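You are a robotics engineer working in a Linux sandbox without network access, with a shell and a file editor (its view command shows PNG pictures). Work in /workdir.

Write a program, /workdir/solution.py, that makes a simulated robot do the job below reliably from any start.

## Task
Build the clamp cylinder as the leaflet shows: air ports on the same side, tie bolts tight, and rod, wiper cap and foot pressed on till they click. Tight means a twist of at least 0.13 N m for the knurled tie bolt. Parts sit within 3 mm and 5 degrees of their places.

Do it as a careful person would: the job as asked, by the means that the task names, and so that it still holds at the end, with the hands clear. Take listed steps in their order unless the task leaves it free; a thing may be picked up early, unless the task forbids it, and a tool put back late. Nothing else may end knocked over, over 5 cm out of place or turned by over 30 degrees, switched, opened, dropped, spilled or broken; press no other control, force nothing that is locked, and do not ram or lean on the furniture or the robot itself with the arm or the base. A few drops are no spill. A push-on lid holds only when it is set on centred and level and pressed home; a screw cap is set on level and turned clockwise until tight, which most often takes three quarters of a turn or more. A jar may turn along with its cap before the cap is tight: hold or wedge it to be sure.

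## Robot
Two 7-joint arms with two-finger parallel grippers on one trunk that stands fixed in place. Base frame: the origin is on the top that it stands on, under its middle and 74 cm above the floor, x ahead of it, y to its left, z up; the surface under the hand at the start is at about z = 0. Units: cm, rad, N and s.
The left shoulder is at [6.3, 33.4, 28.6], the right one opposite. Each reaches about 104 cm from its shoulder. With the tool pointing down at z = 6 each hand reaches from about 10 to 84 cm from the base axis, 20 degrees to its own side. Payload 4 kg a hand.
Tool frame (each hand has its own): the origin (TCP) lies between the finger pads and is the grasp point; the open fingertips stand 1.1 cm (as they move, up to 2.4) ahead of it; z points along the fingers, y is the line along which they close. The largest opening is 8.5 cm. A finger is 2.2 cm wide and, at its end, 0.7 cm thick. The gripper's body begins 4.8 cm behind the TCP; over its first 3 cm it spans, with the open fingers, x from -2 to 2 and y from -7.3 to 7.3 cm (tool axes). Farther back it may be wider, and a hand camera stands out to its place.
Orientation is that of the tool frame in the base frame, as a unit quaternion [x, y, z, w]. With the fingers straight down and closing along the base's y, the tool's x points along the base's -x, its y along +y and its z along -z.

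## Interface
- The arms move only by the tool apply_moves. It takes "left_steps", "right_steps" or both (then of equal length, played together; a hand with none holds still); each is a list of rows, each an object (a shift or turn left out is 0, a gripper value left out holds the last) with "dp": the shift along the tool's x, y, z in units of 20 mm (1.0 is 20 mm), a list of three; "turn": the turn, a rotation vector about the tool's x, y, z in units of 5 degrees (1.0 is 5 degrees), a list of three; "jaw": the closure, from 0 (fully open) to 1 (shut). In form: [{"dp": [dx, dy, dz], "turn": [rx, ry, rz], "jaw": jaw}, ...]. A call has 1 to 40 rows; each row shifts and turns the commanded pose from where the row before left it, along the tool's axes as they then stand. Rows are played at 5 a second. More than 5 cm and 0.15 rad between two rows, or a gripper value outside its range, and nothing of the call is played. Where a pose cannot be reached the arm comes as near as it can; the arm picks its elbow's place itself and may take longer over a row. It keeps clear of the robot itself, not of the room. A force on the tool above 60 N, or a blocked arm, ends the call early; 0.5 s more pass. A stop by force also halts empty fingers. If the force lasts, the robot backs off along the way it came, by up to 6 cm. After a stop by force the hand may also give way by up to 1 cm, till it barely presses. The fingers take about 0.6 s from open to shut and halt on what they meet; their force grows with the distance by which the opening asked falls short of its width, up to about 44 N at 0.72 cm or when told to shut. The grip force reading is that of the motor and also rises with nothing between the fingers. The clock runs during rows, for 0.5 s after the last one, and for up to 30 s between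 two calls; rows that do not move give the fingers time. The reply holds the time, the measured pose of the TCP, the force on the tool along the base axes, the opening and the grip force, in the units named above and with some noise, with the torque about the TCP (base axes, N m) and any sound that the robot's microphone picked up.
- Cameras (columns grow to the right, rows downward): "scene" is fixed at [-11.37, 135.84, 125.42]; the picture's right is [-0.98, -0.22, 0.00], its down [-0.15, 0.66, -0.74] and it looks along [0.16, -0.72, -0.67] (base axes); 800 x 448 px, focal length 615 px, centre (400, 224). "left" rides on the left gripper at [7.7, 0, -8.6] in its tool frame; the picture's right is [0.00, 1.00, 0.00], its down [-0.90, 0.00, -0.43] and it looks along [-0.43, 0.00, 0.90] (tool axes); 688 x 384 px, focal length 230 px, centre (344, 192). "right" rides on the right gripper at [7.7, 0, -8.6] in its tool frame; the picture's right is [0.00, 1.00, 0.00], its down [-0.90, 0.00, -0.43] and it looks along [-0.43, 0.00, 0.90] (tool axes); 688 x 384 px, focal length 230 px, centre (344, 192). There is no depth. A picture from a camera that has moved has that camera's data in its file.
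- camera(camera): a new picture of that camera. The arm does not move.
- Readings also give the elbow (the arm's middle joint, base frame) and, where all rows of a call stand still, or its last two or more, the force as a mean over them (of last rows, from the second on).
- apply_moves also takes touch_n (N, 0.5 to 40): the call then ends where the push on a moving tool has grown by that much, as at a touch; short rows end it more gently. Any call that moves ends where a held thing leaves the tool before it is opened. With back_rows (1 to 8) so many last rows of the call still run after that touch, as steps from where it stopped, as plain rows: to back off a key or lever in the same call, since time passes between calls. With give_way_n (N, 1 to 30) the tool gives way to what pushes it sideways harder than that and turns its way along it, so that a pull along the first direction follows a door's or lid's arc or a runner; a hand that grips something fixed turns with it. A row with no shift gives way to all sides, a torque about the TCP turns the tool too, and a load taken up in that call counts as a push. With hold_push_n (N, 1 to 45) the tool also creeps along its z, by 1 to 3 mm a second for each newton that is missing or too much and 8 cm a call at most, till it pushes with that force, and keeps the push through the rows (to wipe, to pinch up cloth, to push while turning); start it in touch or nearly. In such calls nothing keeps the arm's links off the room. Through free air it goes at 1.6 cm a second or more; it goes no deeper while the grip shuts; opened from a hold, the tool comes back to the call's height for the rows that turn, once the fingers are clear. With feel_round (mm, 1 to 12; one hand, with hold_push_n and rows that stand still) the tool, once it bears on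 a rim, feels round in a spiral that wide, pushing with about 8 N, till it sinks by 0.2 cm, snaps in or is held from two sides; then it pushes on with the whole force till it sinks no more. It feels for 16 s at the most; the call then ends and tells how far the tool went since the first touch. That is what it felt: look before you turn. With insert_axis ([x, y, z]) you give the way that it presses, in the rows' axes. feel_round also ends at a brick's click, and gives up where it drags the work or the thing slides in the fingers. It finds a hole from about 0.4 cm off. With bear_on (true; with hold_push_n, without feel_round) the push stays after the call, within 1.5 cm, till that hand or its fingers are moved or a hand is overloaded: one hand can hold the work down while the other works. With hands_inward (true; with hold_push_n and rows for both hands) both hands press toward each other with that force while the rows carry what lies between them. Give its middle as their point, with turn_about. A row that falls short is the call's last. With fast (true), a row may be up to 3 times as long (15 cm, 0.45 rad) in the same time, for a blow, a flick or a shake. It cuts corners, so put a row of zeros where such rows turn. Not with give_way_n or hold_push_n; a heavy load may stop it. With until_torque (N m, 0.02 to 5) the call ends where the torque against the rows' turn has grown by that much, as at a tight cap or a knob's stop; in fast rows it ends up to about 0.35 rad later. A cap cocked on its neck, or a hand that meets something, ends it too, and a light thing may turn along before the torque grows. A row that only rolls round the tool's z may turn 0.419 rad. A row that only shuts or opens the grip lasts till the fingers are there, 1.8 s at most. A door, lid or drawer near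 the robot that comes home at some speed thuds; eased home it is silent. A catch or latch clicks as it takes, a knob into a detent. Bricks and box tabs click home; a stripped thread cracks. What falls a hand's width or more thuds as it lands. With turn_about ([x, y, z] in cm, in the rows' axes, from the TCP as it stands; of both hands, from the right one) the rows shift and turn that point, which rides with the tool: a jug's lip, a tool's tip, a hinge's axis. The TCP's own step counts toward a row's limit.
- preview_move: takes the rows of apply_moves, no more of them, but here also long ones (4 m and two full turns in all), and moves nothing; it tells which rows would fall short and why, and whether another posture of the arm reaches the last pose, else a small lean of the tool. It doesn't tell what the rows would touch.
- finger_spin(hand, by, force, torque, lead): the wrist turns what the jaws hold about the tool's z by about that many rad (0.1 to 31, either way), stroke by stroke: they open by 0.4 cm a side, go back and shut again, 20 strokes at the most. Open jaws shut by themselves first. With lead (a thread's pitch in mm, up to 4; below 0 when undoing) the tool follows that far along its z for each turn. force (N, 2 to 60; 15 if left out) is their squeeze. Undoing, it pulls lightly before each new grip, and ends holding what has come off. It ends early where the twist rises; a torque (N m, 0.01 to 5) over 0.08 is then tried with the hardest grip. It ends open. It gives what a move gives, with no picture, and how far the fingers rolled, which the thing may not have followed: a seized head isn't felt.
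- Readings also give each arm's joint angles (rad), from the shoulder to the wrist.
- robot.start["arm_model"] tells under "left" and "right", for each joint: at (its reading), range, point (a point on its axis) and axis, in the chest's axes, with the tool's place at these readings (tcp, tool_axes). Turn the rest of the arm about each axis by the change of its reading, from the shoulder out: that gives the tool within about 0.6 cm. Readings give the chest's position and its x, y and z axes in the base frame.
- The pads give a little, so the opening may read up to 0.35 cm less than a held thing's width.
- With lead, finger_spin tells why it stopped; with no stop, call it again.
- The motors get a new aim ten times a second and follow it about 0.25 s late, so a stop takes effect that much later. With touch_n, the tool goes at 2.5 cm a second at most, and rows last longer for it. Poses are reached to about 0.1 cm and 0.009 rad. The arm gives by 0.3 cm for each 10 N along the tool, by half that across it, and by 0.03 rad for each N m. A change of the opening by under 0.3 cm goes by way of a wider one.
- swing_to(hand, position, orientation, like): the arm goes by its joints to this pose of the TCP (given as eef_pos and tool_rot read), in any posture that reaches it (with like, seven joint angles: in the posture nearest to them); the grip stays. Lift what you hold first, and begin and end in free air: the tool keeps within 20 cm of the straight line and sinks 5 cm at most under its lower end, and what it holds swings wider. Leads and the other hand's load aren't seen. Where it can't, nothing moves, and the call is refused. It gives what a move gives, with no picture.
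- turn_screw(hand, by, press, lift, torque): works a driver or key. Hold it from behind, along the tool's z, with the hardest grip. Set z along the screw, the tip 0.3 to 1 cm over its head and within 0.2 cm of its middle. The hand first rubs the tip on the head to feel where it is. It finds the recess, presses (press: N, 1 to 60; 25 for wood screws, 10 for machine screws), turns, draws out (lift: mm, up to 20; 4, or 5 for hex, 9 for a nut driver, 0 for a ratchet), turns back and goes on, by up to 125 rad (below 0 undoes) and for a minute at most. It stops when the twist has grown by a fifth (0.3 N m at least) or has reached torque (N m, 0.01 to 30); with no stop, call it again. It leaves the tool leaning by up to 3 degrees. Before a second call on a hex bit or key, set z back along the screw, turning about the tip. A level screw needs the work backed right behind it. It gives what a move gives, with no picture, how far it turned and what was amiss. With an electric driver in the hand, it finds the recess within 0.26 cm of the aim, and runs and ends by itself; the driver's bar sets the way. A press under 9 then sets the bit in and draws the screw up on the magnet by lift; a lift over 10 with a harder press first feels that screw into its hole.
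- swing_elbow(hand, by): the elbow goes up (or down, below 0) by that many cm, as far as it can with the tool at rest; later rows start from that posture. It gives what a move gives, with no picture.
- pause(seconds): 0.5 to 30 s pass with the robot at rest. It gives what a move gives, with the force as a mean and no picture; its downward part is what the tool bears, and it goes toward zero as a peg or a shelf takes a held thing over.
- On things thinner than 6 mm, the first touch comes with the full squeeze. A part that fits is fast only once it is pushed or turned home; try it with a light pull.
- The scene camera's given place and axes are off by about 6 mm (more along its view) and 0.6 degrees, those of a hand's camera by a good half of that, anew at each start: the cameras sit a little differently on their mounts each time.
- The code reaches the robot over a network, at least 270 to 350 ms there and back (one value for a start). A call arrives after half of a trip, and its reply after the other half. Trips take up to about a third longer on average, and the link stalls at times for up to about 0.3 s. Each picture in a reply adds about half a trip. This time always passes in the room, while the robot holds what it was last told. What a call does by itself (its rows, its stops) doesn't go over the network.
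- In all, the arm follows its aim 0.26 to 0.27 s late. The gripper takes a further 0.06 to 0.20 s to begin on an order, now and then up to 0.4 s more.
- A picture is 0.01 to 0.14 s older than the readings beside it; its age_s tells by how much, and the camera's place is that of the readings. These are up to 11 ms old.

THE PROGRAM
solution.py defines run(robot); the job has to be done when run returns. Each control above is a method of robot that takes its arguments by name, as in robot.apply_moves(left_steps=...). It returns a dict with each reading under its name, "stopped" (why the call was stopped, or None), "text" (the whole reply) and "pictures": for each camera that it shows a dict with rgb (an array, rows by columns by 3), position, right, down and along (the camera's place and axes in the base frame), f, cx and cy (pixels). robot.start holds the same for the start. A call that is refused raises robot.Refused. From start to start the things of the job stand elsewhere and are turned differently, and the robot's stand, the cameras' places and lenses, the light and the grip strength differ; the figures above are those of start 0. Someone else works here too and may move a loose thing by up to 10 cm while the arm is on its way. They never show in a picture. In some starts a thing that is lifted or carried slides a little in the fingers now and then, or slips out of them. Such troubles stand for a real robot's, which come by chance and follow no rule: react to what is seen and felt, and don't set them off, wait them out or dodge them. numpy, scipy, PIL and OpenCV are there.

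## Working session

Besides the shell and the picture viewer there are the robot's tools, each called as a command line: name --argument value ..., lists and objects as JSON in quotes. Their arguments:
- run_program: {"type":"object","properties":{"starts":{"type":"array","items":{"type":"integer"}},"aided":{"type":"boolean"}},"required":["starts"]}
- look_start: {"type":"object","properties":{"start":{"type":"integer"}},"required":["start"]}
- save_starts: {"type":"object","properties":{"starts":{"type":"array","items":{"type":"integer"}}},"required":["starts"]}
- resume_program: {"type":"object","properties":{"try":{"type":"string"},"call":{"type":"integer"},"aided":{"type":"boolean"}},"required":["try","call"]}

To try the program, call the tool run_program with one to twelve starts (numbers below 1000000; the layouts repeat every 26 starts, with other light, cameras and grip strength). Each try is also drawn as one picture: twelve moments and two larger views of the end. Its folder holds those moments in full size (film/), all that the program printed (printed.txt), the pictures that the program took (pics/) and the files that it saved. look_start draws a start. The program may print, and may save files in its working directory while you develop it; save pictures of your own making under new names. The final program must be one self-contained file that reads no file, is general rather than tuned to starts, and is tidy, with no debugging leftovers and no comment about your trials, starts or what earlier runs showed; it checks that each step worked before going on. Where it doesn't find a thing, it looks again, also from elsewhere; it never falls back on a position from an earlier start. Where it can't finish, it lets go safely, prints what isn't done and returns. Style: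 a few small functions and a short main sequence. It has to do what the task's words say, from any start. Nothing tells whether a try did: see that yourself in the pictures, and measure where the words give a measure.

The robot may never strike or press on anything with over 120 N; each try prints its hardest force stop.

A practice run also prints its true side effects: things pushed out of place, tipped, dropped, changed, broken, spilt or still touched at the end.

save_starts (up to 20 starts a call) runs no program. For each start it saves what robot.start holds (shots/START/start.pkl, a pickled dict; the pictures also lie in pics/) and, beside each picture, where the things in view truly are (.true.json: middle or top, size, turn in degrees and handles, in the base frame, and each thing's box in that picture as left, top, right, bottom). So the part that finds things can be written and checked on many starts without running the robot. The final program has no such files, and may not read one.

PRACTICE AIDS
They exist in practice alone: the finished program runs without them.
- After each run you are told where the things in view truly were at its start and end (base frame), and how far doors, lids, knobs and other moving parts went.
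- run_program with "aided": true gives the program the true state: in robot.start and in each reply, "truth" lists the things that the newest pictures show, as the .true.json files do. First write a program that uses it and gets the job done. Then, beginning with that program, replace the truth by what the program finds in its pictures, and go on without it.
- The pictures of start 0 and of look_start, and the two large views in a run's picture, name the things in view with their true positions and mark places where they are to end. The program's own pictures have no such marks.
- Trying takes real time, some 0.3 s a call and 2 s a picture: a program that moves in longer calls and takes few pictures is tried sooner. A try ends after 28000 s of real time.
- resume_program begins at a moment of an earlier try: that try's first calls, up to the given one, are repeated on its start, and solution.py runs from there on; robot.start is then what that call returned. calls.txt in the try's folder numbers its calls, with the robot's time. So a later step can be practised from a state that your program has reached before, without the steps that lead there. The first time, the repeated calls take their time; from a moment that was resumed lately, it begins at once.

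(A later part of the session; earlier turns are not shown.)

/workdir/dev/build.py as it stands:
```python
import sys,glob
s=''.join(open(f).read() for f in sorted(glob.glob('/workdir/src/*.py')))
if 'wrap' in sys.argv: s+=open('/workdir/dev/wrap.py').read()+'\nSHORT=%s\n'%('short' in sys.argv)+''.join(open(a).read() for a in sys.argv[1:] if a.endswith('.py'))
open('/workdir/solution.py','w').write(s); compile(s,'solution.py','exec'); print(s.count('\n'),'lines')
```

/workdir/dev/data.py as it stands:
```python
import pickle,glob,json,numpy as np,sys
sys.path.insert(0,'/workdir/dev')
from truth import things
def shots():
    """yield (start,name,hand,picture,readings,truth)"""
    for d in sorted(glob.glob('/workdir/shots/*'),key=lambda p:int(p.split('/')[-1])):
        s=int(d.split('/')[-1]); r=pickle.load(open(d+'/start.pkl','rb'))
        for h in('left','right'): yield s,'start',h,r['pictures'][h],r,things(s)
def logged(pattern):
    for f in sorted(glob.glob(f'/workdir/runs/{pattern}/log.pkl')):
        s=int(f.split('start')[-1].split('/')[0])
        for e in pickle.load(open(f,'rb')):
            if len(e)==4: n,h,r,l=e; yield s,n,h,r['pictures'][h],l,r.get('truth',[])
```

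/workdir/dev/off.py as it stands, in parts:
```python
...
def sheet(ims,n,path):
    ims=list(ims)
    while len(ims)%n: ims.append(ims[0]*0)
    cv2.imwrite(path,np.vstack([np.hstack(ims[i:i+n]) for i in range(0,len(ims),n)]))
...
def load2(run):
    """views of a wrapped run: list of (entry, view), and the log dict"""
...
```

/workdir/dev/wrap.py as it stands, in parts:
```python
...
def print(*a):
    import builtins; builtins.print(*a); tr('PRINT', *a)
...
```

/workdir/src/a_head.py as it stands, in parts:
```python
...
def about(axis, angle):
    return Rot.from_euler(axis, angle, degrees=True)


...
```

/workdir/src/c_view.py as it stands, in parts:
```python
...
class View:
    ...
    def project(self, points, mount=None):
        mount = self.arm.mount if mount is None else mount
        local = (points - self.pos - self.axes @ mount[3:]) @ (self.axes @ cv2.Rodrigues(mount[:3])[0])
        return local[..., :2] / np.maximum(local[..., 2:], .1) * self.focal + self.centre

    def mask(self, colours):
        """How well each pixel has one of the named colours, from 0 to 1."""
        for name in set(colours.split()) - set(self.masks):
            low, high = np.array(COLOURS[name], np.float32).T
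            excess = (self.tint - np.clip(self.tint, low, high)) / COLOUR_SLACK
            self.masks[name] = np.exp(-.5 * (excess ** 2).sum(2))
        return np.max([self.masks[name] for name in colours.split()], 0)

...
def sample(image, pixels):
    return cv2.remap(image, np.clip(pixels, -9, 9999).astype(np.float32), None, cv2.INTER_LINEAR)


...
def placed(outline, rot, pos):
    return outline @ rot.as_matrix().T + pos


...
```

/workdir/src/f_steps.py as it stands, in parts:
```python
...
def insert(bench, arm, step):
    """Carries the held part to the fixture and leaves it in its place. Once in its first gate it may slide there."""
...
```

View /workdir/runs/022_start117/film.png

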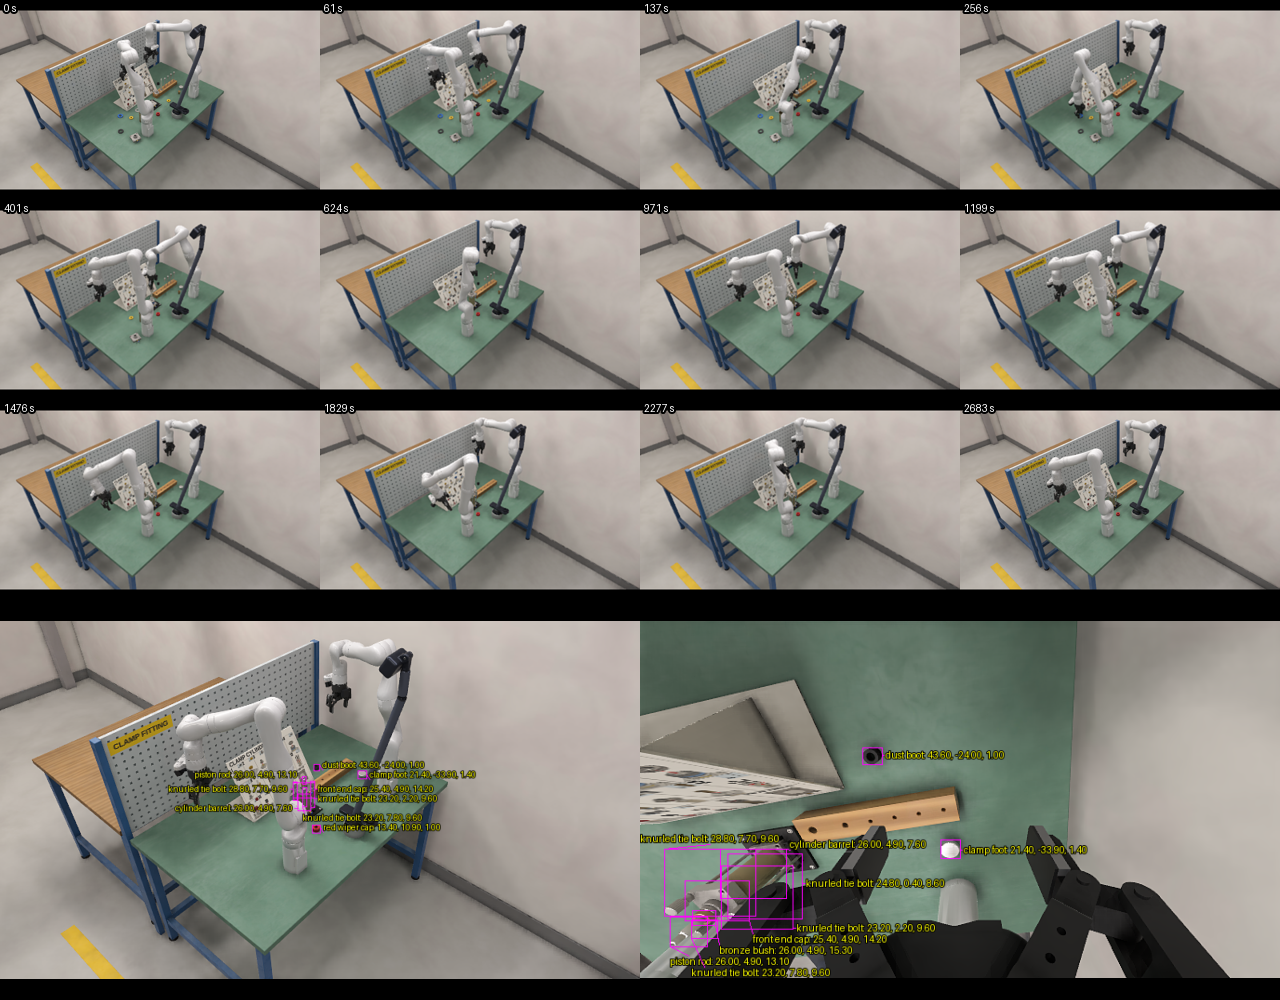

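```bash
cd /workdir && cat dev/off.py; grep -v " lower " runs/022_start117/trace.txt | awk '$1>940 && $1<1200' | cut -c1-210; echo; grep -v " lower " runs/022_start114/trace.txt | awk '$1>930 && $1<1050' | cut -c1-210;  echo; grep -v " lower " runs/022_start115/trace.txt | awk '$1>320 && $1<440' | cut -c1-210
```

```text
"""offline helpers: exec the src files, fake arms"""
import sys,glob,pickle,numpy as np; sys.path.insert(0,'/workdir/dev')
np.set_printoptions(suppress=True,precision=2,linewidth=170)
from data import *
for _f in sorted(glob.glob('/workdir/src/*.py')): exec(compile(open(_f).read(),_f,'exec'))
NOM=np.r_[Rot.from_matrix(np.array([[0,1,0],[-.9023,0,-.4311],[-.4311,0,.9023]]).T).as_rotvec(),7.7,0,-8.6]
class FA:
    def __init__(s,h): s.side=h; s.mount=NOM.copy()
def mkview(arms,h,p,l):
    a=arms[h]; a.pos=np.array(l[h+'_eef_pos']); a.rot=Rot.from_quat(l[h+'_tool_rot']); a.gap=l[h+'_finger_gap']; return View(a,p)
def load(run):
    arms={h:FA(h) for h in('left','right')}
    return arms,[(n,mkview(arms,h,p,l),T) for s,n,h,p,l,T in logged(run)]
def draw_on(view,outlines,size=3.2,px=260,centre=None):
    o=np.vstack(outlines); c=o[:,0].mean(0) if centre is None else centre
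    u=view.project(c); w=size*view.focal/np.linalg.norm(c-view.eye); k=2*w/px
    im=cv2.warpAffine(view.rgb,np.float32([[k,0,u[0]-w],[0,k,u[1]-w]]),(px,px),flags=cv2.WARP_INVERSE_MAP|cv2.INTER_CUBIC).clip(0,255).astype(np.uint8)[...,::-1].copy()
    for j,o in enumerate(outlines):
        for q in (view.project(o[:,0])-u+w)/k: cv2.circle(im,(int(round(q[0])),int(round(q[1]))),1,((255,0,255),(0,0,255),(255,255,0))[j%3],-1)
    return im
def sheet(ims,n,path):
    ims=list(ims)
    while len(ims)%n: ims.append(ims[0]*0)
    cv2.imwrite(path,np.vstack([np.hstack(ims[i:i+n]) for i in range(0,len(ims),n)]))
def fixture_truth(s): return np.array([*[t['centre'][:2] for t in things(s) if t['name']=='piston'][0],0])+[-6,13.5,0]
def load2(run):
    """views of a wrapped run: list of (entry, view), and the log dict"""
    d=pickle.load(open(f'/workdir/runs/{run}/log2.pkl','rb')); arms={h:FA(h) for h in('left','right')}
    for h in arms: arms[h].mount=d['mounts'][h]
    files=[f for f in sorted(glob.glob(f'/workdir/runs/{run}/pics/*.png'),key=lambda f:int(f.split('/')[-1].split('_')[0])) if not f.split('/')[-1].startswith('000')]
    assert len(files)==len(d['log']),(len(files),len(d['log']))
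    class Lazy(dict):
        def __missing__(e,k):
            a=arms[e['side']]; a.pos=e['pos']; a.rot=Rot.from_quat(e['quat']); e['view']=View(a,dict(e['pic'],rgb=cv2.imread(e['file'])[...,::-1])); return e['view']
    return [Lazy(e,file=f) for e,f in zip(d['log'],files)],d
K={k.name:k for k in KIT}
def pose_case(L,i):
    """the arguments of the find_pose call logged at entry i"""
    e=L[i]; n=e['nviews']
    return [L[j]['view'] for j in range(i-n+1,i+1)],K[e['sought']],np.r_[np.unpackbits(e['room']),np.zeros(20000)][:GRID[...,0].size].reshape(GRID.shape[:2])>0,[Part(K[a],b) for a,b in e['others']]
def ev_image(v,im): return np.dstack([np.clip(-im,0,1)*160,v.rgb.mean(2)*.45,np.clip(im,0,1)*255]).astype(np.uint8)[:FINGER_ROW]
def offline_bench(d):
    b=Bench.__new__(Bench); b.loose,b.fitted,b.doubted,b.holes=[],[],[],[]; b.centre,b.port=d['centre'],d['port']; b.clutter=b.rack=np.zeros((0,4)); b.arms=[]; return b
def pose_clues(L,d,i,cache={}):
    V,k,room,oth=pose_case(L,i)
    if id(d) not in cache: cache[id(d)]=offline_bench(d); cache[id(d)].map_out([e['view'] for e in L[:12] if e['tag']=='look_from' and e['pos'][2]>30])
    b=cache[id(d)]; b.loose=oth
    return b.clues(V,k),k,room
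def pose_report(L,d,i):
    import time; t=time.time()
    clues,k,room=pose_clues(L,d,i); p=find_pose(clues,k,room)
    T=[t for j in range(i-L[i]['nviews']+1,i+1) for t in L[j]['truth'] if t['name']==k.name]
    if not p: print(i,k.name,len(clues),None); return clues,None
    c=p.at(k.height/2); T=min(T,key=lambda t:np.linalg.norm(t['centre']-c))
    print(i,k.name,len(clues),'d',np.array(T['centre'])-c,'tilt',np.degrees(np.arccos(p.axis[2])).round(1),T['tilt'],'share',round(support(clues,p)[1],2),'t',round(time.time()-t)); return clues,p
  946.2 == knurled tie bolt 45
  953.5   locate knurled tie bolt right -130 0 True [ 32.03 -30.1    0.  ] moved 0.1  None
  961.3   held right gap 1.78 26.7 hold [ 0.02 -0.   16.36]
  968.7    play right 1 {} [23.31  2.31 34.87] -134.8 gap 2.88 0.1 F [0.3, -0.4, 0.4] Mz 0.02 thud 
  968.7    TRAVEL FAILED right [23.24  2.24 32.26] 225.01 0 at [23.31  2.31 34.87] -135 [1.026, 0.199, -0.11, 1.503, 0.024, 1.442, -0.349]
  968.7 PRINT the knurled tie bolt slipped out of the fingers
 1052.0    cannot left [ 7.03 28.52  2.31]  row 31, 33, 34 (row 31: the arm would meet the robot's body; short by 1.3 cm and 0.105 rad; no clear posture reaches the last pose f
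 1052.0    cannot left [ 6.89 28.57  2.55]  row 30, 32, 33 (row 30: the arm would meet the robot's body; short by 2.0 cm and 0.14 rad; no clear posture reaches the last pose fr
 1074.5    cannot right [ 7.03 28.52  2.31] : row 31, 33, 34 (row 31: the arm would meet the robot's body; short by 1.7 cm and 0.035 rad; no clear posture reaches the last pose 
 1074.5    cannot right [ 6.89 28.57  2.55] : row 30, 32, 33 (row 30: the arm would meet the robot's body; short by 2.0 cm and 0.052 rad; no clear posture reaches the last pose 
 1074.5    cannot right [ 6.62 28.67  2.76] : row 28, 30, 31 (row 28: the arm would meet the robot's body; short by 2.9 cm and 0.017 rad; no clear posture reaches the last pose 
 1074.5    cannot right [ 6.71 28.64  2.71] : row 29, 31, 32 (row 29: the arm would meet the robot's body; short by 2.5 cm and 0.07 rad; no clear posture reaches the last pose f
 1074.5    cannot right [ 6.4  28.75  2.81] : row 29, 31, 32 (row 29: the arm would meet the robot's body; short by 3.6 cm and 0.017 rad; no clear posture reaches the last pose 
 1074.5    cannot right [ 6.51 28.71  2.8 ] : row 32, 34, 35 (row 32: the arm would meet the robot's body; short by 4.4 cm and 0.122 rad; no clear posture reaches the last pose 
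 1074.5    cannot right [ 6.17 28.84  2.77] : row 28, 29, 31, 32 (row 28: the arm would meet the robot's body; short by 1.2 cm and 0.0 rad; no clear posture reaches the last pos
 1074.5    cannot right [ 5.92 28.93  2.75] : row 29, 30, 32, 33 (row 29: the arm would meet the robot's body; short by 3.9 cm and 0.0 rad; no clear posture reaches the last pos
 1074.5    cannot right [ 2.79 30.11  8.37] : row 26, 27, 28, 29, 30 (row 26: the arm would meet the other arm; short by 0.8 cm and 0.017 rad; no clear posture reaches the last 
 1074.5    cannot right [ 2.79 30.11  8.37] : row 28, 29, 30, 31, 34 (row 28: the arm would meet the other arm; short by 4.2 cm and 0.105 rad; no clear posture reaches the last 
 1074.5    cannot right [ 2.79 30.11  8.37] : row 27, 28, 29, 30, 32, 33, 34 (row 27: the arm would meet the other arm; short by 2.6 cm and 0.07 rad; no clear posture reaches th
 1074.5    cannot right [ 2.79 30.11  8.37] : row 27, 28, 29, 30 (row 27: the arm would meet the other arm; short by 2.0 cm and 0.017 rad; no clear posture reaches the last pose
 1074.5    cannot right [ 2.79 30.11  8.37] : row 27, 28, 29, 30 (row 27: the arm would meet the other arm; short by 1.7 cm and 0.035 rad; no clear posture reaches the last pose
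 1074.5    cannot right [ 2.79 30.11  8.37] : row 28, 29, 30, 31 (row 28: the arm would meet the other arm; short by 1.3 cm and 0.0 rad; no clear posture reaches the last pose f
 1074.5    cannot right [ 2.79 30.11  8.37] : row 27, 28, 29, 30 (row 27: the arm would meet the other arm; short by 2.0 cm and 0.0 rad; no clear posture reaches the last pose f
 1090.2 unwound left [47.66 48.48 35.95] [-20.  18.   0.  75.   0.  87.   1.] 
 1096.6 unwound right [ 49.67 -41.04  35.99] [-10.  18.   1.  75.  -0.  87.   1.] 
 1096.6 PRINT a place is out of reach
 1114.7    cannot left [-22.05  26.1   30.78]  row 22, 23, 24, 25, 26, 27, 28, 29, 30, 31, 32, 33 (row 22: the arm would meet the robot's body; short by 1.9 cm and 0.087 rad; anot
 1114.7    cannot left [-21.23  24.37  30.78]  row 19, 20, 21, 22, 23, 24, 25, 26, 27, 28 (row 19: the arm would meet the robot's body; short by 0.5 cm and 0.017 rad; another post
 1114.7    cannot left [-16.53  16.1   30.78]  row 22, 23, 24, 25, 26, 27, 28, 29 (row 22: the arm would meet the robot's body; short by 2.9 cm and 0.122 rad; another posture of t
 1114.7    cannot left [-21.98  35.61  30.78] 
 1114.7    cannot left [-17.01  45.72  30.78] 
 1114.7    cannot left [-21.83  37.52  30.78] 
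 1142.5    cannot left [-21.83  37.52  30.78] 
 1142.5    cannot left [-17.01  45.72  30.78] 
 1142.5    cannot left [-7.66 51.99 30.78] 
 1142.5    cannot left [-22.05  26.1   30.78]  row 22, 23, 24, 25, 26, 27, 28, 29, 30, 31, 32, 33 (row 22: the arm would meet the robot's body; short by 1.9 cm and 0.087 rad; anot
 1142.5    cannot left [-21.98  35.61  30.78] 
 1142.5    cannot left [ 3.58 52.75 30.78] 
 1142.5    cannot right [-9.94 11.59 30.14] : row 26 (row 26: the arm would meet the robot's body; short by 3.0 cm and 0.105 rad; another posture of the arm reaches the last pos
 1142.5    cannot left [-16.53  16.1   30.78]  row 22, 23, 24, 25, 26, 27, 28, 29 (row 22: the arm would meet the robot's body; short by 2.9 cm and 0.122 rad; another posture of t
 1162.3 PRINT the knurled tie bolt is not to be seen
 1185.5   locate knurled tie bolt right -180 0 True [ 32.01 -34.95   0.  ] moved 0.1  None
 1192.4   held right gap 1.8 27.1 hold [ 0.09 -0.   16.4 ]
 1198.4   in hand -135 z 18.4 err 0 None

  933.6 == knurled tie bolt 45
  940.6   locate knurled tie bolt right -120 0 True [ 37.   -25.06   0.  ] moved 0.2  None
  949.8   held right gap 1.78 1.1 hold [ 0.06 -0.   16.32]
  952.9    TRAVEL FAILED right [28.21  7.21 32.22] 224.96 0 at [ 36.9  -25.28  22.45] -120 [0.403, 0.124, 0.187, 2.018, -0.031, 1.002, 0.84]
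  952.9 PRINT the knurled tie bolt slipped out of the fingers
 1041.4   MISS 1.74 [([0.2, 0.3, 1.6], 3.38, [-0.5, -0.2, 1.6])]
 1041.4 PRINT the knurled tie bolt was missed by the fingers

  324.0   seat -150 z 5.2 err 0 None
  324.0 == piston plate 
  335.2   locate piston plate left -140 25 True [19.38 35.71  0.  ] moved 0.2  None
  345.1   MISS 4.86 [([0.0, -0.0, -0.0], 6.38, None), ([0.1, 0.1, 0.2], 0.01, None)]
  345.1 PRINT the piston plate was missed by the fingers
  393.7    cannot right [11.34 34.48  2.4 ] : row 3, 4, 5, 6, 7, 8, 9 (row 3: the arm would meet the robot's body; short by 2.1 cm and 0.122 rad; no clear posture reaches the la
  413.8    cannot left [10.31 33.96  2.16]  row 26, 27, 28, 29, 30, 31, 32, 33, 34, 35 (row 26: the arm would meet the robot's body; short by 3.9 cm and 0.035 rad; no clear pos
  413.8    cannot right [10.31 33.96  2.16] : row 24, 25, 26, 27, 28 (row 24: the arm would meet the other arm; short by 1.0 cm and 0.017 rad; no clear posture reaches the last 
  413.8    cannot right [10.63 34.12  2.51] : row 25, 26, 27, 28, 29, 30, 31, 32, 33 (row 25: the arm would meet the other arm; short by 3.4 cm and 0.122 rad; no clear posture r
  413.8    cannot right [10.42 34.01  2.35] : row 25, 26, 27, 28, 32 (row 25: the arm would meet the other arm; short by 4.1 cm and 0.035 rad; no clear posture reaches the last 
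  413.8    cannot right [11.34 34.48  2.4 ] : row 29, 30, 31, 32, 34, 35 (row 29: the arm would meet the other arm; short by 1.1 cm and 0.035 rad; no clear posture reaches the l
  413.8    cannot right [10.55 34.08  2.47] : row 25, 26, 27, 28, 29, 31 (row 25: the arm would meet the other arm; short by 2.8 cm and 0.017 rad; no clear posture reaches the l
  413.8    cannot right [11.15 34.38  2.4 ] : row 27, 28 (row 27: the arm would meet the other arm; short by 4.1 cm and 0.017 rad; no clear posture reaches the last pose from he
  413.8    cannot right [10.71 34.16  2.53] : row 25, 26, 27, 28, 29, 30, 31, 32 (row 25: the arm would meet the other arm; short by 0.7 cm and 0.0 rad; no clear posture reaches
  413.8    cannot right [11.25 34.43  2.55] : row 27, 28 (row 27: the arm would meet the other arm; short by 2.6 cm and 0.0 rad; no clear posture reaches the last pose from here
  413.8    cannot right [10.79 34.2   2.53] : row 25, 26, 27, 28, 29, 31, 32, 33 (row 25: the arm would meet the other arm; short by 1.4 cm and 0.052 rad; no clear posture reach
  413.8    cannot right [11.25 34.43  2.55] : row 27, 28 (row 27: the arm would meet the other arm; short by 2.6 cm and 0.017 rad; no clear posture reaches the last pose from he
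  413.8    cannot right [11.25 34.43  2.55] : row 27, 28, 29, 30, 31, 32 (row 27: the arm would meet the other arm; short by 2.7 cm and 0.035 rad; no clear posture reaches the l
  413.8    cannot right [11.25 34.43  2.55] : row 28, 29, 30, 31, 32, 33 (row 28: the arm would meet the other arm; short by 3.3 cm and 0.052 rad; no clear posture reaches the l
  413.8    cannot right [11.25 34.43  2.55] : row 27, 28 (row 27: the arm would meet the other arm; short by 2.6 cm and 0.0 rad; no clear posture reaches the last pose from here
  413.8    cannot right [10.97 34.29  2.47] : row 26, 27, 28, 29, 30, 31, 32 (row 26: the arm would meet the other arm; short by 1.2 cm and 0.0 rad; no clear posture reaches the
  413.8    cannot right [11.25 34.43  2.55] : row 27, 28 (row 27: the arm would meet the other arm; short by 2.6 cm and 0.052 rad; no clear posture reaches the last pose from he
  413.8    cannot right [10.97 34.29  2.47] : row 25, 26, 27, 28 (row 25: the arm would meet the other arm; short by 2.0 cm and 0.07 rad; no clear posture reaches the last pose 
  413.8    cannot right [11.15 34.38  2.4 ] : row 27, 28, 29 (row 27: the arm would meet the other arm; short by 3.6 cm and 0.14 rad; no clear posture reaches the last pose from
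  413.8    cannot right [11.25 34.43  2.55] : row 25, 26, 27 (row 25: the arm would meet the other arm; short by 0.7 cm and 0.017 rad; no clear posture reaches the last pose fro
  413.8    cannot right [11.25 34.43  2.55] : row 25, 26, 27, 29, 30, 31 (row 25: the arm would meet the other arm; short by 2.4 cm and 0.087 rad; no clear posture reaches the l
  413.8    cannot right [11.25 34.43  2.55] : row 29, 30, 31 (row 29: the arm would meet the other arm; short by 2.2 cm and 0.087 rad; no clear posture reaches the last pose fro
  430.8 unwound right [ 50.35 -33.42  35.94] [-0. 18.  0. 75.  0. 87.  1.] 
  436.3 unwound left [44.45 55.4  36.03] [-30.  18.   0.  75.   0.  87.   0.] 
  436.3 PRINT a place is out of reach
```

```bash
cd /workdir && cat > tmp/v1.py <<'E'
import sys; sys.path.insert(0,'/workdir/dev')
from off import *
def crop(v,c,size,px=380):
    c=np.array(c,float); u=v.project(c); w=size*v.focal/np.linalg.norm(c-v.eye); k=2*w/px
    return cv2.warpAffine(v.rgb,np.float32([[k,0,u[0]-w],[0,k,u[1]-w]]),(px,px),flags=cv2.WARP_INVERSE_MAP|cv2.INTER_CUBIC).clip(0,255).astype(np.uint8)[...,::-1].copy()
if __name__=='__main__':
    ims=[]
    for run,t0,c,size,idx in (('022_start114',953,(29.3,-22.1,.6),14,(0,3,4,5)),('022_start117',969,(24.8,.4,8),14,(0,1,2,-1)),('022_start115',346,(11.3,34.5,.4),12,(0,3,4,5))):
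        L,d=load2(run); E=[e for e in L if e['time']>t0]
        for i in idx:
            e=E[i]; print(run,i,e['tag'],e['time'],e['side'],e['pos'].round()); ims.append(crop(e['view'],c,size))
    sheet(ims,4,'tmp/a.png')
E
python3 tmp/v1.py
```

```text
022_start114 0 look_round 960.9 right [22. -9. 31.]
022_start114 3 look_round 1007.3 right [ 45. -33.  23.]
022_start114 4 look_round 1013.9 right [ 14. -12.  23.]
022_start114 5 look_round 1018.4 right [30. -3. 23.]
022_start117 0 look_round 974.6 right [40. -6. 33.]
022_start117 1 look_round 979.4 right [ 7. 10. 33.]
022_start117 2 look_round 996.9 left [ 5. -9. 31.]
022_start117 -1 look_round 2667.1 left [18. 41. 30.]
022_start115 0 look_round 352.9 left [40. 29. 26.]
022_start115 3 look_round 375.1 left [16. 43. 12.]
022_start115 4 look_round 378.4 left [20. 40. 13.]
022_start115 5 look_round 393.7 right [13. 24. 12.]
```

View /workdir/tmp/a.png

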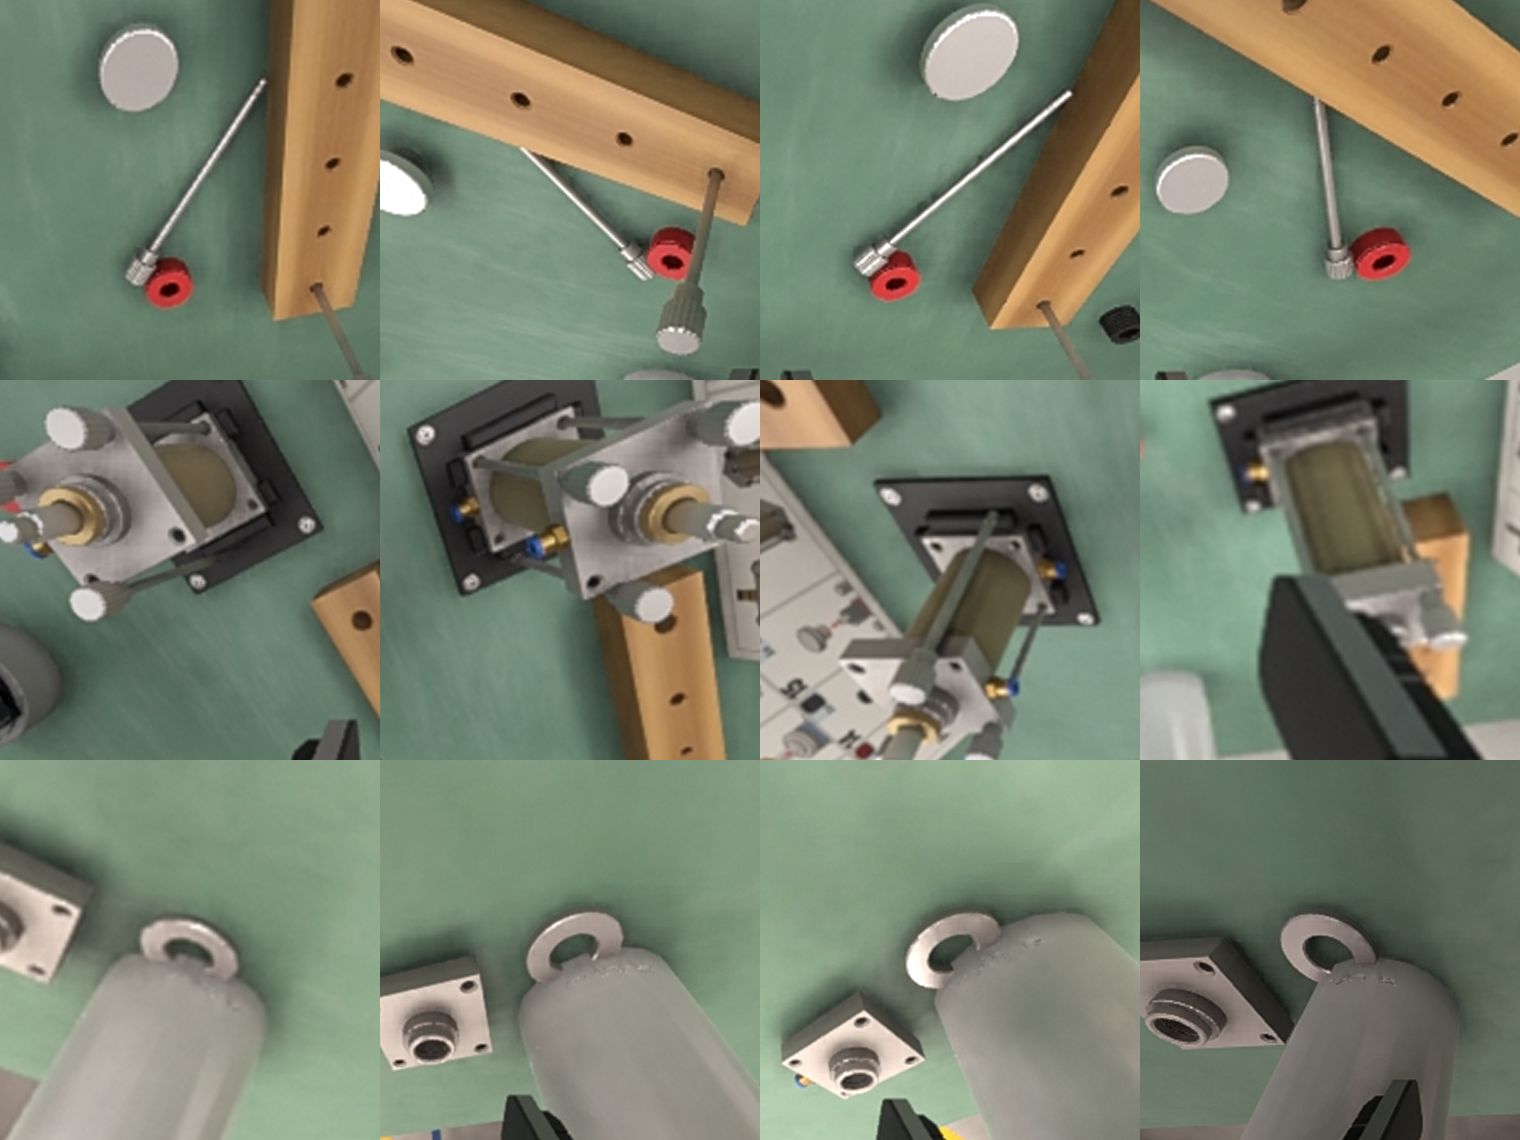

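```bash
cd /workdir && for d in runs/01[5-9]_* runs/02*; do if [ -f $d/trace.txt ]; then n=$(grep -c " held " $d/trace.txt); echo "$d picks $n inj: $(grep -o "^SLIPS.*\|^PLAN.*" $d/solution.py | head -1 | cut -c1-110)"; grep -B4 "PRINT.*slipped" $d/trace.txt | grep "held\|FAILED\|slipped\|INJ\|inject\|thud" | sed 's/  */ /g' | cut -c1-130; fi; done; cat dev/mkslip.py
```

```text
runs/015_start16 picks 17 inj: 
runs/015_start19 picks 7 inj: 
runs/015_start21 picks 10 inj: 
runs/015_start22 picks 14 inj: 
 441.1 PRINT the cylinder barrel slipped out of the fingers
runs/015_start4 picks 20 inj: 
runs/015_start9 picks 19 inj: 
runs/016_start16 picks 17 inj: 
runs/016_start26 picks 16 inj: 
 618.7 held right gap 1.79 0.1 hold [-0.02 0. 16.32]
 621.7 TRAVEL FAILED right [33.77 12.75 32.22] 584.98 0 at [ 36.88 -15.53 22.3 ] -120 [0.536, 0.208, 0.03, 1.918, -0.005, 1.016, 0
 621.7 PRINT the knurled tie bolt slipped out of the fingers
runs/016_start27 picks 19 inj: 
runs/016_start29 picks 16 inj: 
runs/017_start5 picks 3 inj: 
runs/017_start6 picks 4 inj: 
runs/018_start17 picks 14 inj: 
 436.5 held left gap 5.56 28.6 hold [ 0.02 0. 10.42]
 439.7 INJECT BARREL!
 445.7 PRINT the cylinder barrel slipped out of the fingers
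 629.9 held left gap 1.76 28.8 hold [-0. 0. 16.25]
 629.9 INJECT BOLT
 634.5 play left 1 {} [37.56 -8.94 22.35] -239.9 gap 2.88 0.1 F [0.7, -0.6, 0.3] Mz -0.02 thud 
 634.5 PRINT the knurled tie bolt slipped out of the fingers
runs/018_start19 picks 18 inj: 
 221.6 held right gap 2.39 34.1 hold [0.04 0. 5.28]
 221.6 INJECT PISTON
 226.6 PRINT the piston slipped out of the fingers
 752.1 held right gap 1.79 34.2 hold [-0.04 0. 16.38]
 752.1 INJECT BOLT
 756.5 PRINT the knurled tie bolt slipped out of the fingers
 1444.6 held right gap 2.7 33.9 hold [-0.04 0. 2.87]
 1446.1 INJECT BOOT!
 1450.7 PRINT the dust boot slipped out of the fingers
runs/018_start21 picks 7 inj: 
 401.5 held left gap 1.41 34.0 hold [-0.04 -0. 14.17]
 401.5 INJECT ROD
 406.1 PRINT the piston rod slipped out of the fingers
runs/018_start24 picks 13 inj: 
 255.2 held left gap 4.88 40.1 hold [ 0.83 -0. 2.3 ]
 255.2 INJECT SEAL
 259.8 PRINT the blue piston seal slipped out of the fingers
 729.9 held right gap 3.36 40.6 hold [-0.01 -0. 4.84]
 729.9 INJECT FRONT_CAP
 735.3 PRINT the front end cap slipped out of the fingers
 801.5 held right gap 2.5 41.1 hold [ 1.19 -0. 4.72]
 801.5 INJECT BUSH
 806.4 play right 1 {} [ 28.92 -27.48 15.58] -119.9 gap 3.69 0.0 F [0.2, -0.4, -0.4] Mz 0.02 thud 
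 806.4 PRINT the bronze bush slipped out of the fingers
runs/019_start12 picks 20 inj: 
 349.5 held left gap 4.87 32.1 hold [ 0.8 -0. 2.24]
 358.1 play left 1 {} [35.4 48.87 13.94] -130.2 gap 5.87 0.0 F [0.8, 0.6, -0.1] Mz 0.02 thud 
 358.1 TRAVEL FAILED left [46.68 40.52 4.34] 230 10.0 at [35.4 48.87 13.94] -130 [-0.361, 0.414, 0.248, 1.974, -0.178, 0.946, -0.1
 358.1 PRINT the piston plate slipped out of the fingers
 644.2 held left gap 2.52 31.5 hold [ 1.46 -0. 4.56]
 644.2 INJECT BUSH
 648.5 PRINT the bronze bush slipped out of the fingers
 908.2 held right gap 1.81 31.7 hold [-0.15 -0. 16.36]
 908.2 INJECT BOLT
 913.0 PRINT the knurled tie bolt slipped out of the fingers
 1276.0 PRINT the knurled tie bolt slipped out of the fingers
runs/019_start15 picks 18 inj: 
 425.9 held right gap 4.74 32.7 hold [ 0.02 -0. 2.21]
 425.9 INJECT GUIDE_RING
 431.1 PRINT the black guide ring slipped out of the fingers
 958.3 held right gap 2.68 33.0 hold [0.84 0. 2.57]
 959.8 INJECT BOOT!
 964.7 play right 1 {} [ 24.33 -44.65 11.96] -230.2 gap 3.82 0.1 F [0.4, 0.2, -0.7] Mz 0.0 thud 
 964.7 PRINT the dust boot slipped out of the fingers
runs/019_start18 picks 19 inj: 
 682.0 held left gap 1.4 34.9 hold [-0.03 -0. 14.3 ]
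 682.0 INJECT ROD
 686.5 PRINT the piston rod slipped out of the fingers
 1673.5 held right gap 3.44 34.4 hold [-0.05 -0. 2.97]
 1673.5 INJECT WIPER
 1678.2 PRINT the red wiper cap slipped out of the fingers
runs/019_start7 picks 2 inj: 
 243.3 held right gap 2.38 28.3 hold [-0.07 -0. 5.33]
 243.3 INJECT PISTON
 248.2 PRINT the piston slipped out of the fingers
runs/020_start10 picks 4 inj: 
runs/020_start2 picks 18 inj: 
 493.9 held right gap 5.62 21.9 hold [ 0.12 -0. 10.51]
 496.3 INJECT BARREL!
 501.8 PRINT the cylinder barrel slipped out of the fingers
 1570.6 TRAVEL FAILED right [ 50.13 -37.23 5.88] 255 0.95 at [ 50.34 -37.15 8.99] -265 [0.031, 0.599, 0.187, 1.82, -0.154, 0.74, -
 1570.6 PRINT the cylinder barrel slipped out of the fingers
 1993.0 held right gap 1.8 21.7 hold [-0.06 0. 16.36]
 1993.0 INJECT BOLT
 1997.8 PRINT the knurled tie bolt slipped out of the fingers
runs/020_start7 picks 20 inj: 
 243.0 held right gap 2.4 28.3 hold [ 0.02 -0. 5.32]
 243.0 INJECT PISTON
 247.9 PRINT the piston slipped out of the fingers
 987.5 PRINT the piston plate slipped out of the fingers
 1076.8 PRINT the piston plate slipped out of the fingers
 1308.8 held left gap 5.64 28.9 hold [-0.02 -0. 10.49]
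 1313.9 play left 1 {} [35.37 14.98 22.26] -209.8 gap 6.68 0.1 F [0.6, -0.4, 0.1] Mz -0.02 thud 
 1313.9 TRAVEL FAILED left [31.02 -0. 32.69] 510.06 0 at [35.37 14.98 22.26] -210 [0.429, 0.194, -0.138, 1.939, 0.03, 1.014, -0.06
 1313.9 PRINT the cylinder barrel slipped out of the fingers
 1940.2 held right gap 4.17 29.3 hold [ 0. -0. 3.71]
 1940.2 INJECT FOOT
 1945.0 PRINT the clamp foot slipped out of the fingers
runs/020_start8 picks 19 inj: 
 260.7 held left gap 3.59 23.2 hold [-0.09 -0. 2.75]
 262.4 INJECT BUFFER!
 267.6 PRINT the yellow buffer slipped out of the fingers
 1063.1 held left gap 3.44 22.6 hold [0.02 0. 2.96]
 1065.3 INJECT WIPER!
 1069.7 PRINT the red wiper cap slipped out of the fingers
runs/022_start114 picks 14 inj: 
 949.8 held right gap 1.78 1.1 hold [ 0.06 -0. 16.32]
 952.9 TRAVEL FAILED right [28.21 7.21 32.22] 224.96 0 at [ 36.9 -25.28 22.45] -120 [0.403, 0.124, 0.187, 2.018, -0.031, 1.002, 0.
 952.9 PRINT the knurled tie bolt slipped out of the fingers
runs/022_start115 picks 4 inj: 
runs/022_start117 picks 17 inj: 
 961.3 held right gap 1.78 26.7 hold [ 0.02 -0. 16.36]
 968.7 play right 1 {} [23.31 2.31 34.87] -134.8 gap 2.88 0.1 F [0.3, -0.4, 0.4] Mz 0.02 thud 
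 968.7 TRAVEL FAILED right [23.24 2.24 32.26] 225.01 0 at [23.31 2.31 34.87] -135 [1.026, 0.199, -0.11, 1.503, 0.024, 1.442, -0.34
 968.7 PRINT the knurled tie bolt slipped out of the fingers
runs/022_start118 picks 20 inj: 
import sys,pickle,subprocess
plans=eval(sys.argv[1]); keys={}
for n,plan in plans.items():
    s=pickle.load(open(f'/workdir/shots/{n}/start.pkl','rb')); keys[tuple(list(s['left_eef_pos'])+list(s['right_eef_pos']))]=plan.split()
open('/workdir/tmp/slip_.py','w').write(open('/workdir/dev/slip.py').read().replace('%KEYS%',repr(keys))); print(len(keys))
subprocess.run('python3 /workdir/dev/build.py wrap %s /workdir/tmp/slip_.py'%' '.join(sys.argv[2:]),shell=True)
```

```bash
cd /workdir
cat > tmp/v2.py <<'E'
import sys; sys.path.insert(0,'/workdir/dev'); sys.path.insert(0,'/workdir/tmp')
from off import *
L,d=load2('022_start117'); E=[e for e in L if e['time']>969]
print([(i,e['tag'][5:10],round(e['time']),e['pos'].round().tolist()) for i,e in enumerate(E)][:40])
c=np.array([24.8,.4,9.]); ims=[]
for i in (0,1,2):
    v=E[i]['view']; u=v.project(c); w=10*v.focal/np.linalg.norm(c-v.eye); px=330; k=2*w/px
    W=lambda im: cv2.warpAffine(np.float32(im),np.float32([[k,0,u[0]-w],[0,k,u[1]-w]]),(px,px),flags=cv2.WARP_INVERSE_MAP|cv2.INTER_NEAREST).clip(0,255).astype(np.uint8)
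    ims+= [W(v.rgb[...,::-1]),W(np.dstack([v.mask('black'),v.mask('mat'),v.mask('steel')])*255),W(np.dstack([v.mask('olive'),v.mask('glare'),v.mask('metal')])*255)]
sheet(ims,3,'tmp/a.png')
E
python3 tmp/v2.py
```

```text
[(0, 'round', 975, [40.0, -6.0, 33.0]), (1, 'round', 979, [7.0, 10.0, 33.0]), (2, 'round', 997, [5.0, -9.0, 31.0]), (3, 'round', 1027, [18.0, 13.0, 29.0]), (4, 'round', 1038, [0.0, 13.0, 28.0]), (5, 'round', 1052, [24.0, 42.0, 29.0]), (6, 'round', 1108, [13.0, 14.0, 30.0]), (7, 'round', 1131, [-8.0, 14.0, 33.0]), (8, 'round', 1162, [-16.0, 20.0, 33.0]), (9, 'ach', 1186, [32.0, -35.0, 22.0]), (10, 't', 1198, [23.0, 2.0, 35.0]), (11, 'from', 1398, [48.0, 31.0, 33.0]), (12, 'from', 1401, [50.0, 31.0, 33.0]), (13, 'from', 1405, [48.0, 12.0, 33.0]), (14, 'from', 1409, [34.0, 12.0, 33.0]), (15, 'from', 1412, [27.0, 12.0, 33.0]), (16, 'from', 1416, [37.0, 31.0, 33.0]), (17, 'from', 1419, [48.0, -31.0, 33.0]), (18, 'from', 1422, [50.0, -31.0, 33.0]), (19, 'from', 1426, [48.0, -12.0, 33.0]), (20, 'from', 1429, [34.0, -12.0, 33.0]), (21, 'from', 1432, [27.0, -12.0, 33.0]), (22, 'from', 1436, [37.0, -31.0, 33.0]), (23, 'from', 1450, [33.0, -29.0, 32.0]), (24, 'from', 1453, [32.0, -13.0, 32.0]), (25, 'from', 1468, [22.0, 11.0, 28.0]), (26, 'from', 1474, [29.0, 49.0, 28.0]), (27, 'from', 1487, [22.0, -10.0, 28.0]), (28, 'round', 1540, [-11.0, 21.0, 33.0]), (29, 'round', 1567, [-2.0, 20.0, 33.0]), (30, 'round', 1588, [17.0, 42.0, 31.0]), (31, 'from', 1618, [48.0, 31.0, 33.0]), (32, 'from', 1621, [50.0, 31.0, 33.0]), (33, 'from', 1625, [48.0, 12.0, 33.0]), (34, 'from', 1628, [34.0, 12.0, 33.0]), (35, 'from', 1632, [27.0, 12.0, 33.0]), (36, 'from', 1635, [37.0, 31.0, 33.0]), (37, 'from', 1638, [48.0, -31.0, 33.0]), (38, 'from', 1642, [50.0, -31.0, 33.0]), (39, 'from',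 1645, [48.0, -12.0, 33.0])]
```

View /workdir/tmp/a.png

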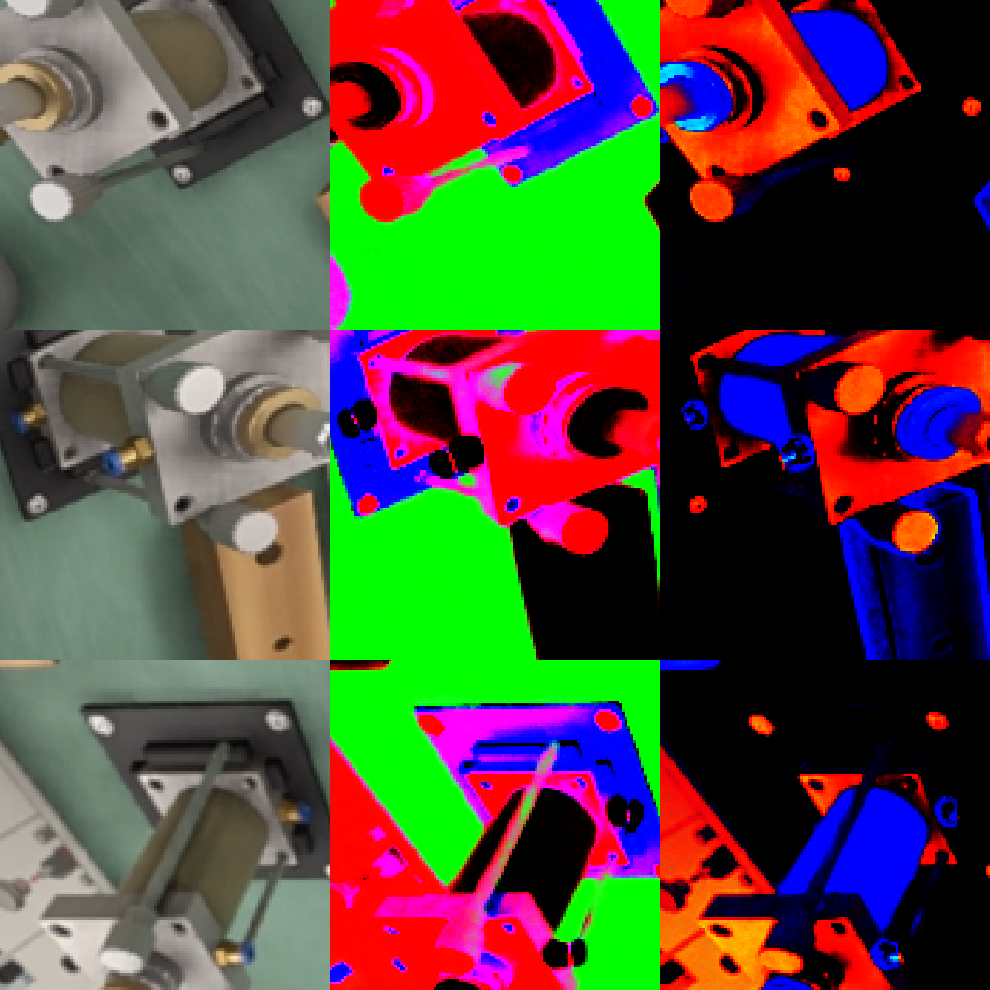

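```bash
cd /workdir && cat > tmp/v3.py <<'E'
import sys; sys.path.insert(0,'/workdir/dev')
from off import *
for run in '022_start114 022_start115 022_start117 022_start118 020_start2 020_start7 020_start8 019_start12 019_start15 019_start18 018_start17 018_start19 018_start24'.split():
    L,d=load2(run); out=[]
    pts=np.array([(x,y,.7) for x in np.linspace(-5.7,5.7,20) for y in np.linspace(-6.3,6.3,20) if max(abs(x),abs(y))>4.9 and np.hypot(abs(x)-5.1,abs(y)-5.7)>1])
    pts=placed(pts,about('z',d['port']),d['centre'])
    for e in L[:18]:
        v=e['view']; u=v.project(pts); ok=(u[:,0]>0)&(u[:,0]<687)&(u[:,1]>0)&(u[:,1]<220)
        if ok.mean()>.8: out.append(np.percentile(sample(v.tint[...,2].copy(),u[ok][None]),70))
    print(run,np.sort(out)[[0,len(out)//2,-2,-1]])
E
python3 tmp/v3.py
```

```text
022_start114 [-0.73 -0.57 -0.55 -0.44]
022_start115 [-0.73 -0.56 -0.52 -0.51]
022_start117 [-0.74 -0.58 -0.55 -0.47]
022_start118 [-0.73 -0.58 -0.51 -0.46]
020_start2 [-0.69 -0.48 -0.46 -0.41]
020_start7 [-0.79 -0.58 -0.54 -0.52]
020_start8 [-0.72 -0.46 -0.44 -0.43]
019_start12 [-0.71 -0.57 -0.51 -0.01]
019_start15 [-0.82 -0.63 -0.56 -0.54]
019_start18 [-0.74 -0.57 -0.52 -0.14]
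018_start17 [-0.71 -0.54 -0.52  0.1 ]
018_start19 [-0.81 -0.61 -0.52 -0.49]
018_start24 [-0.81 -0.6  -0.47 -0.42]
```

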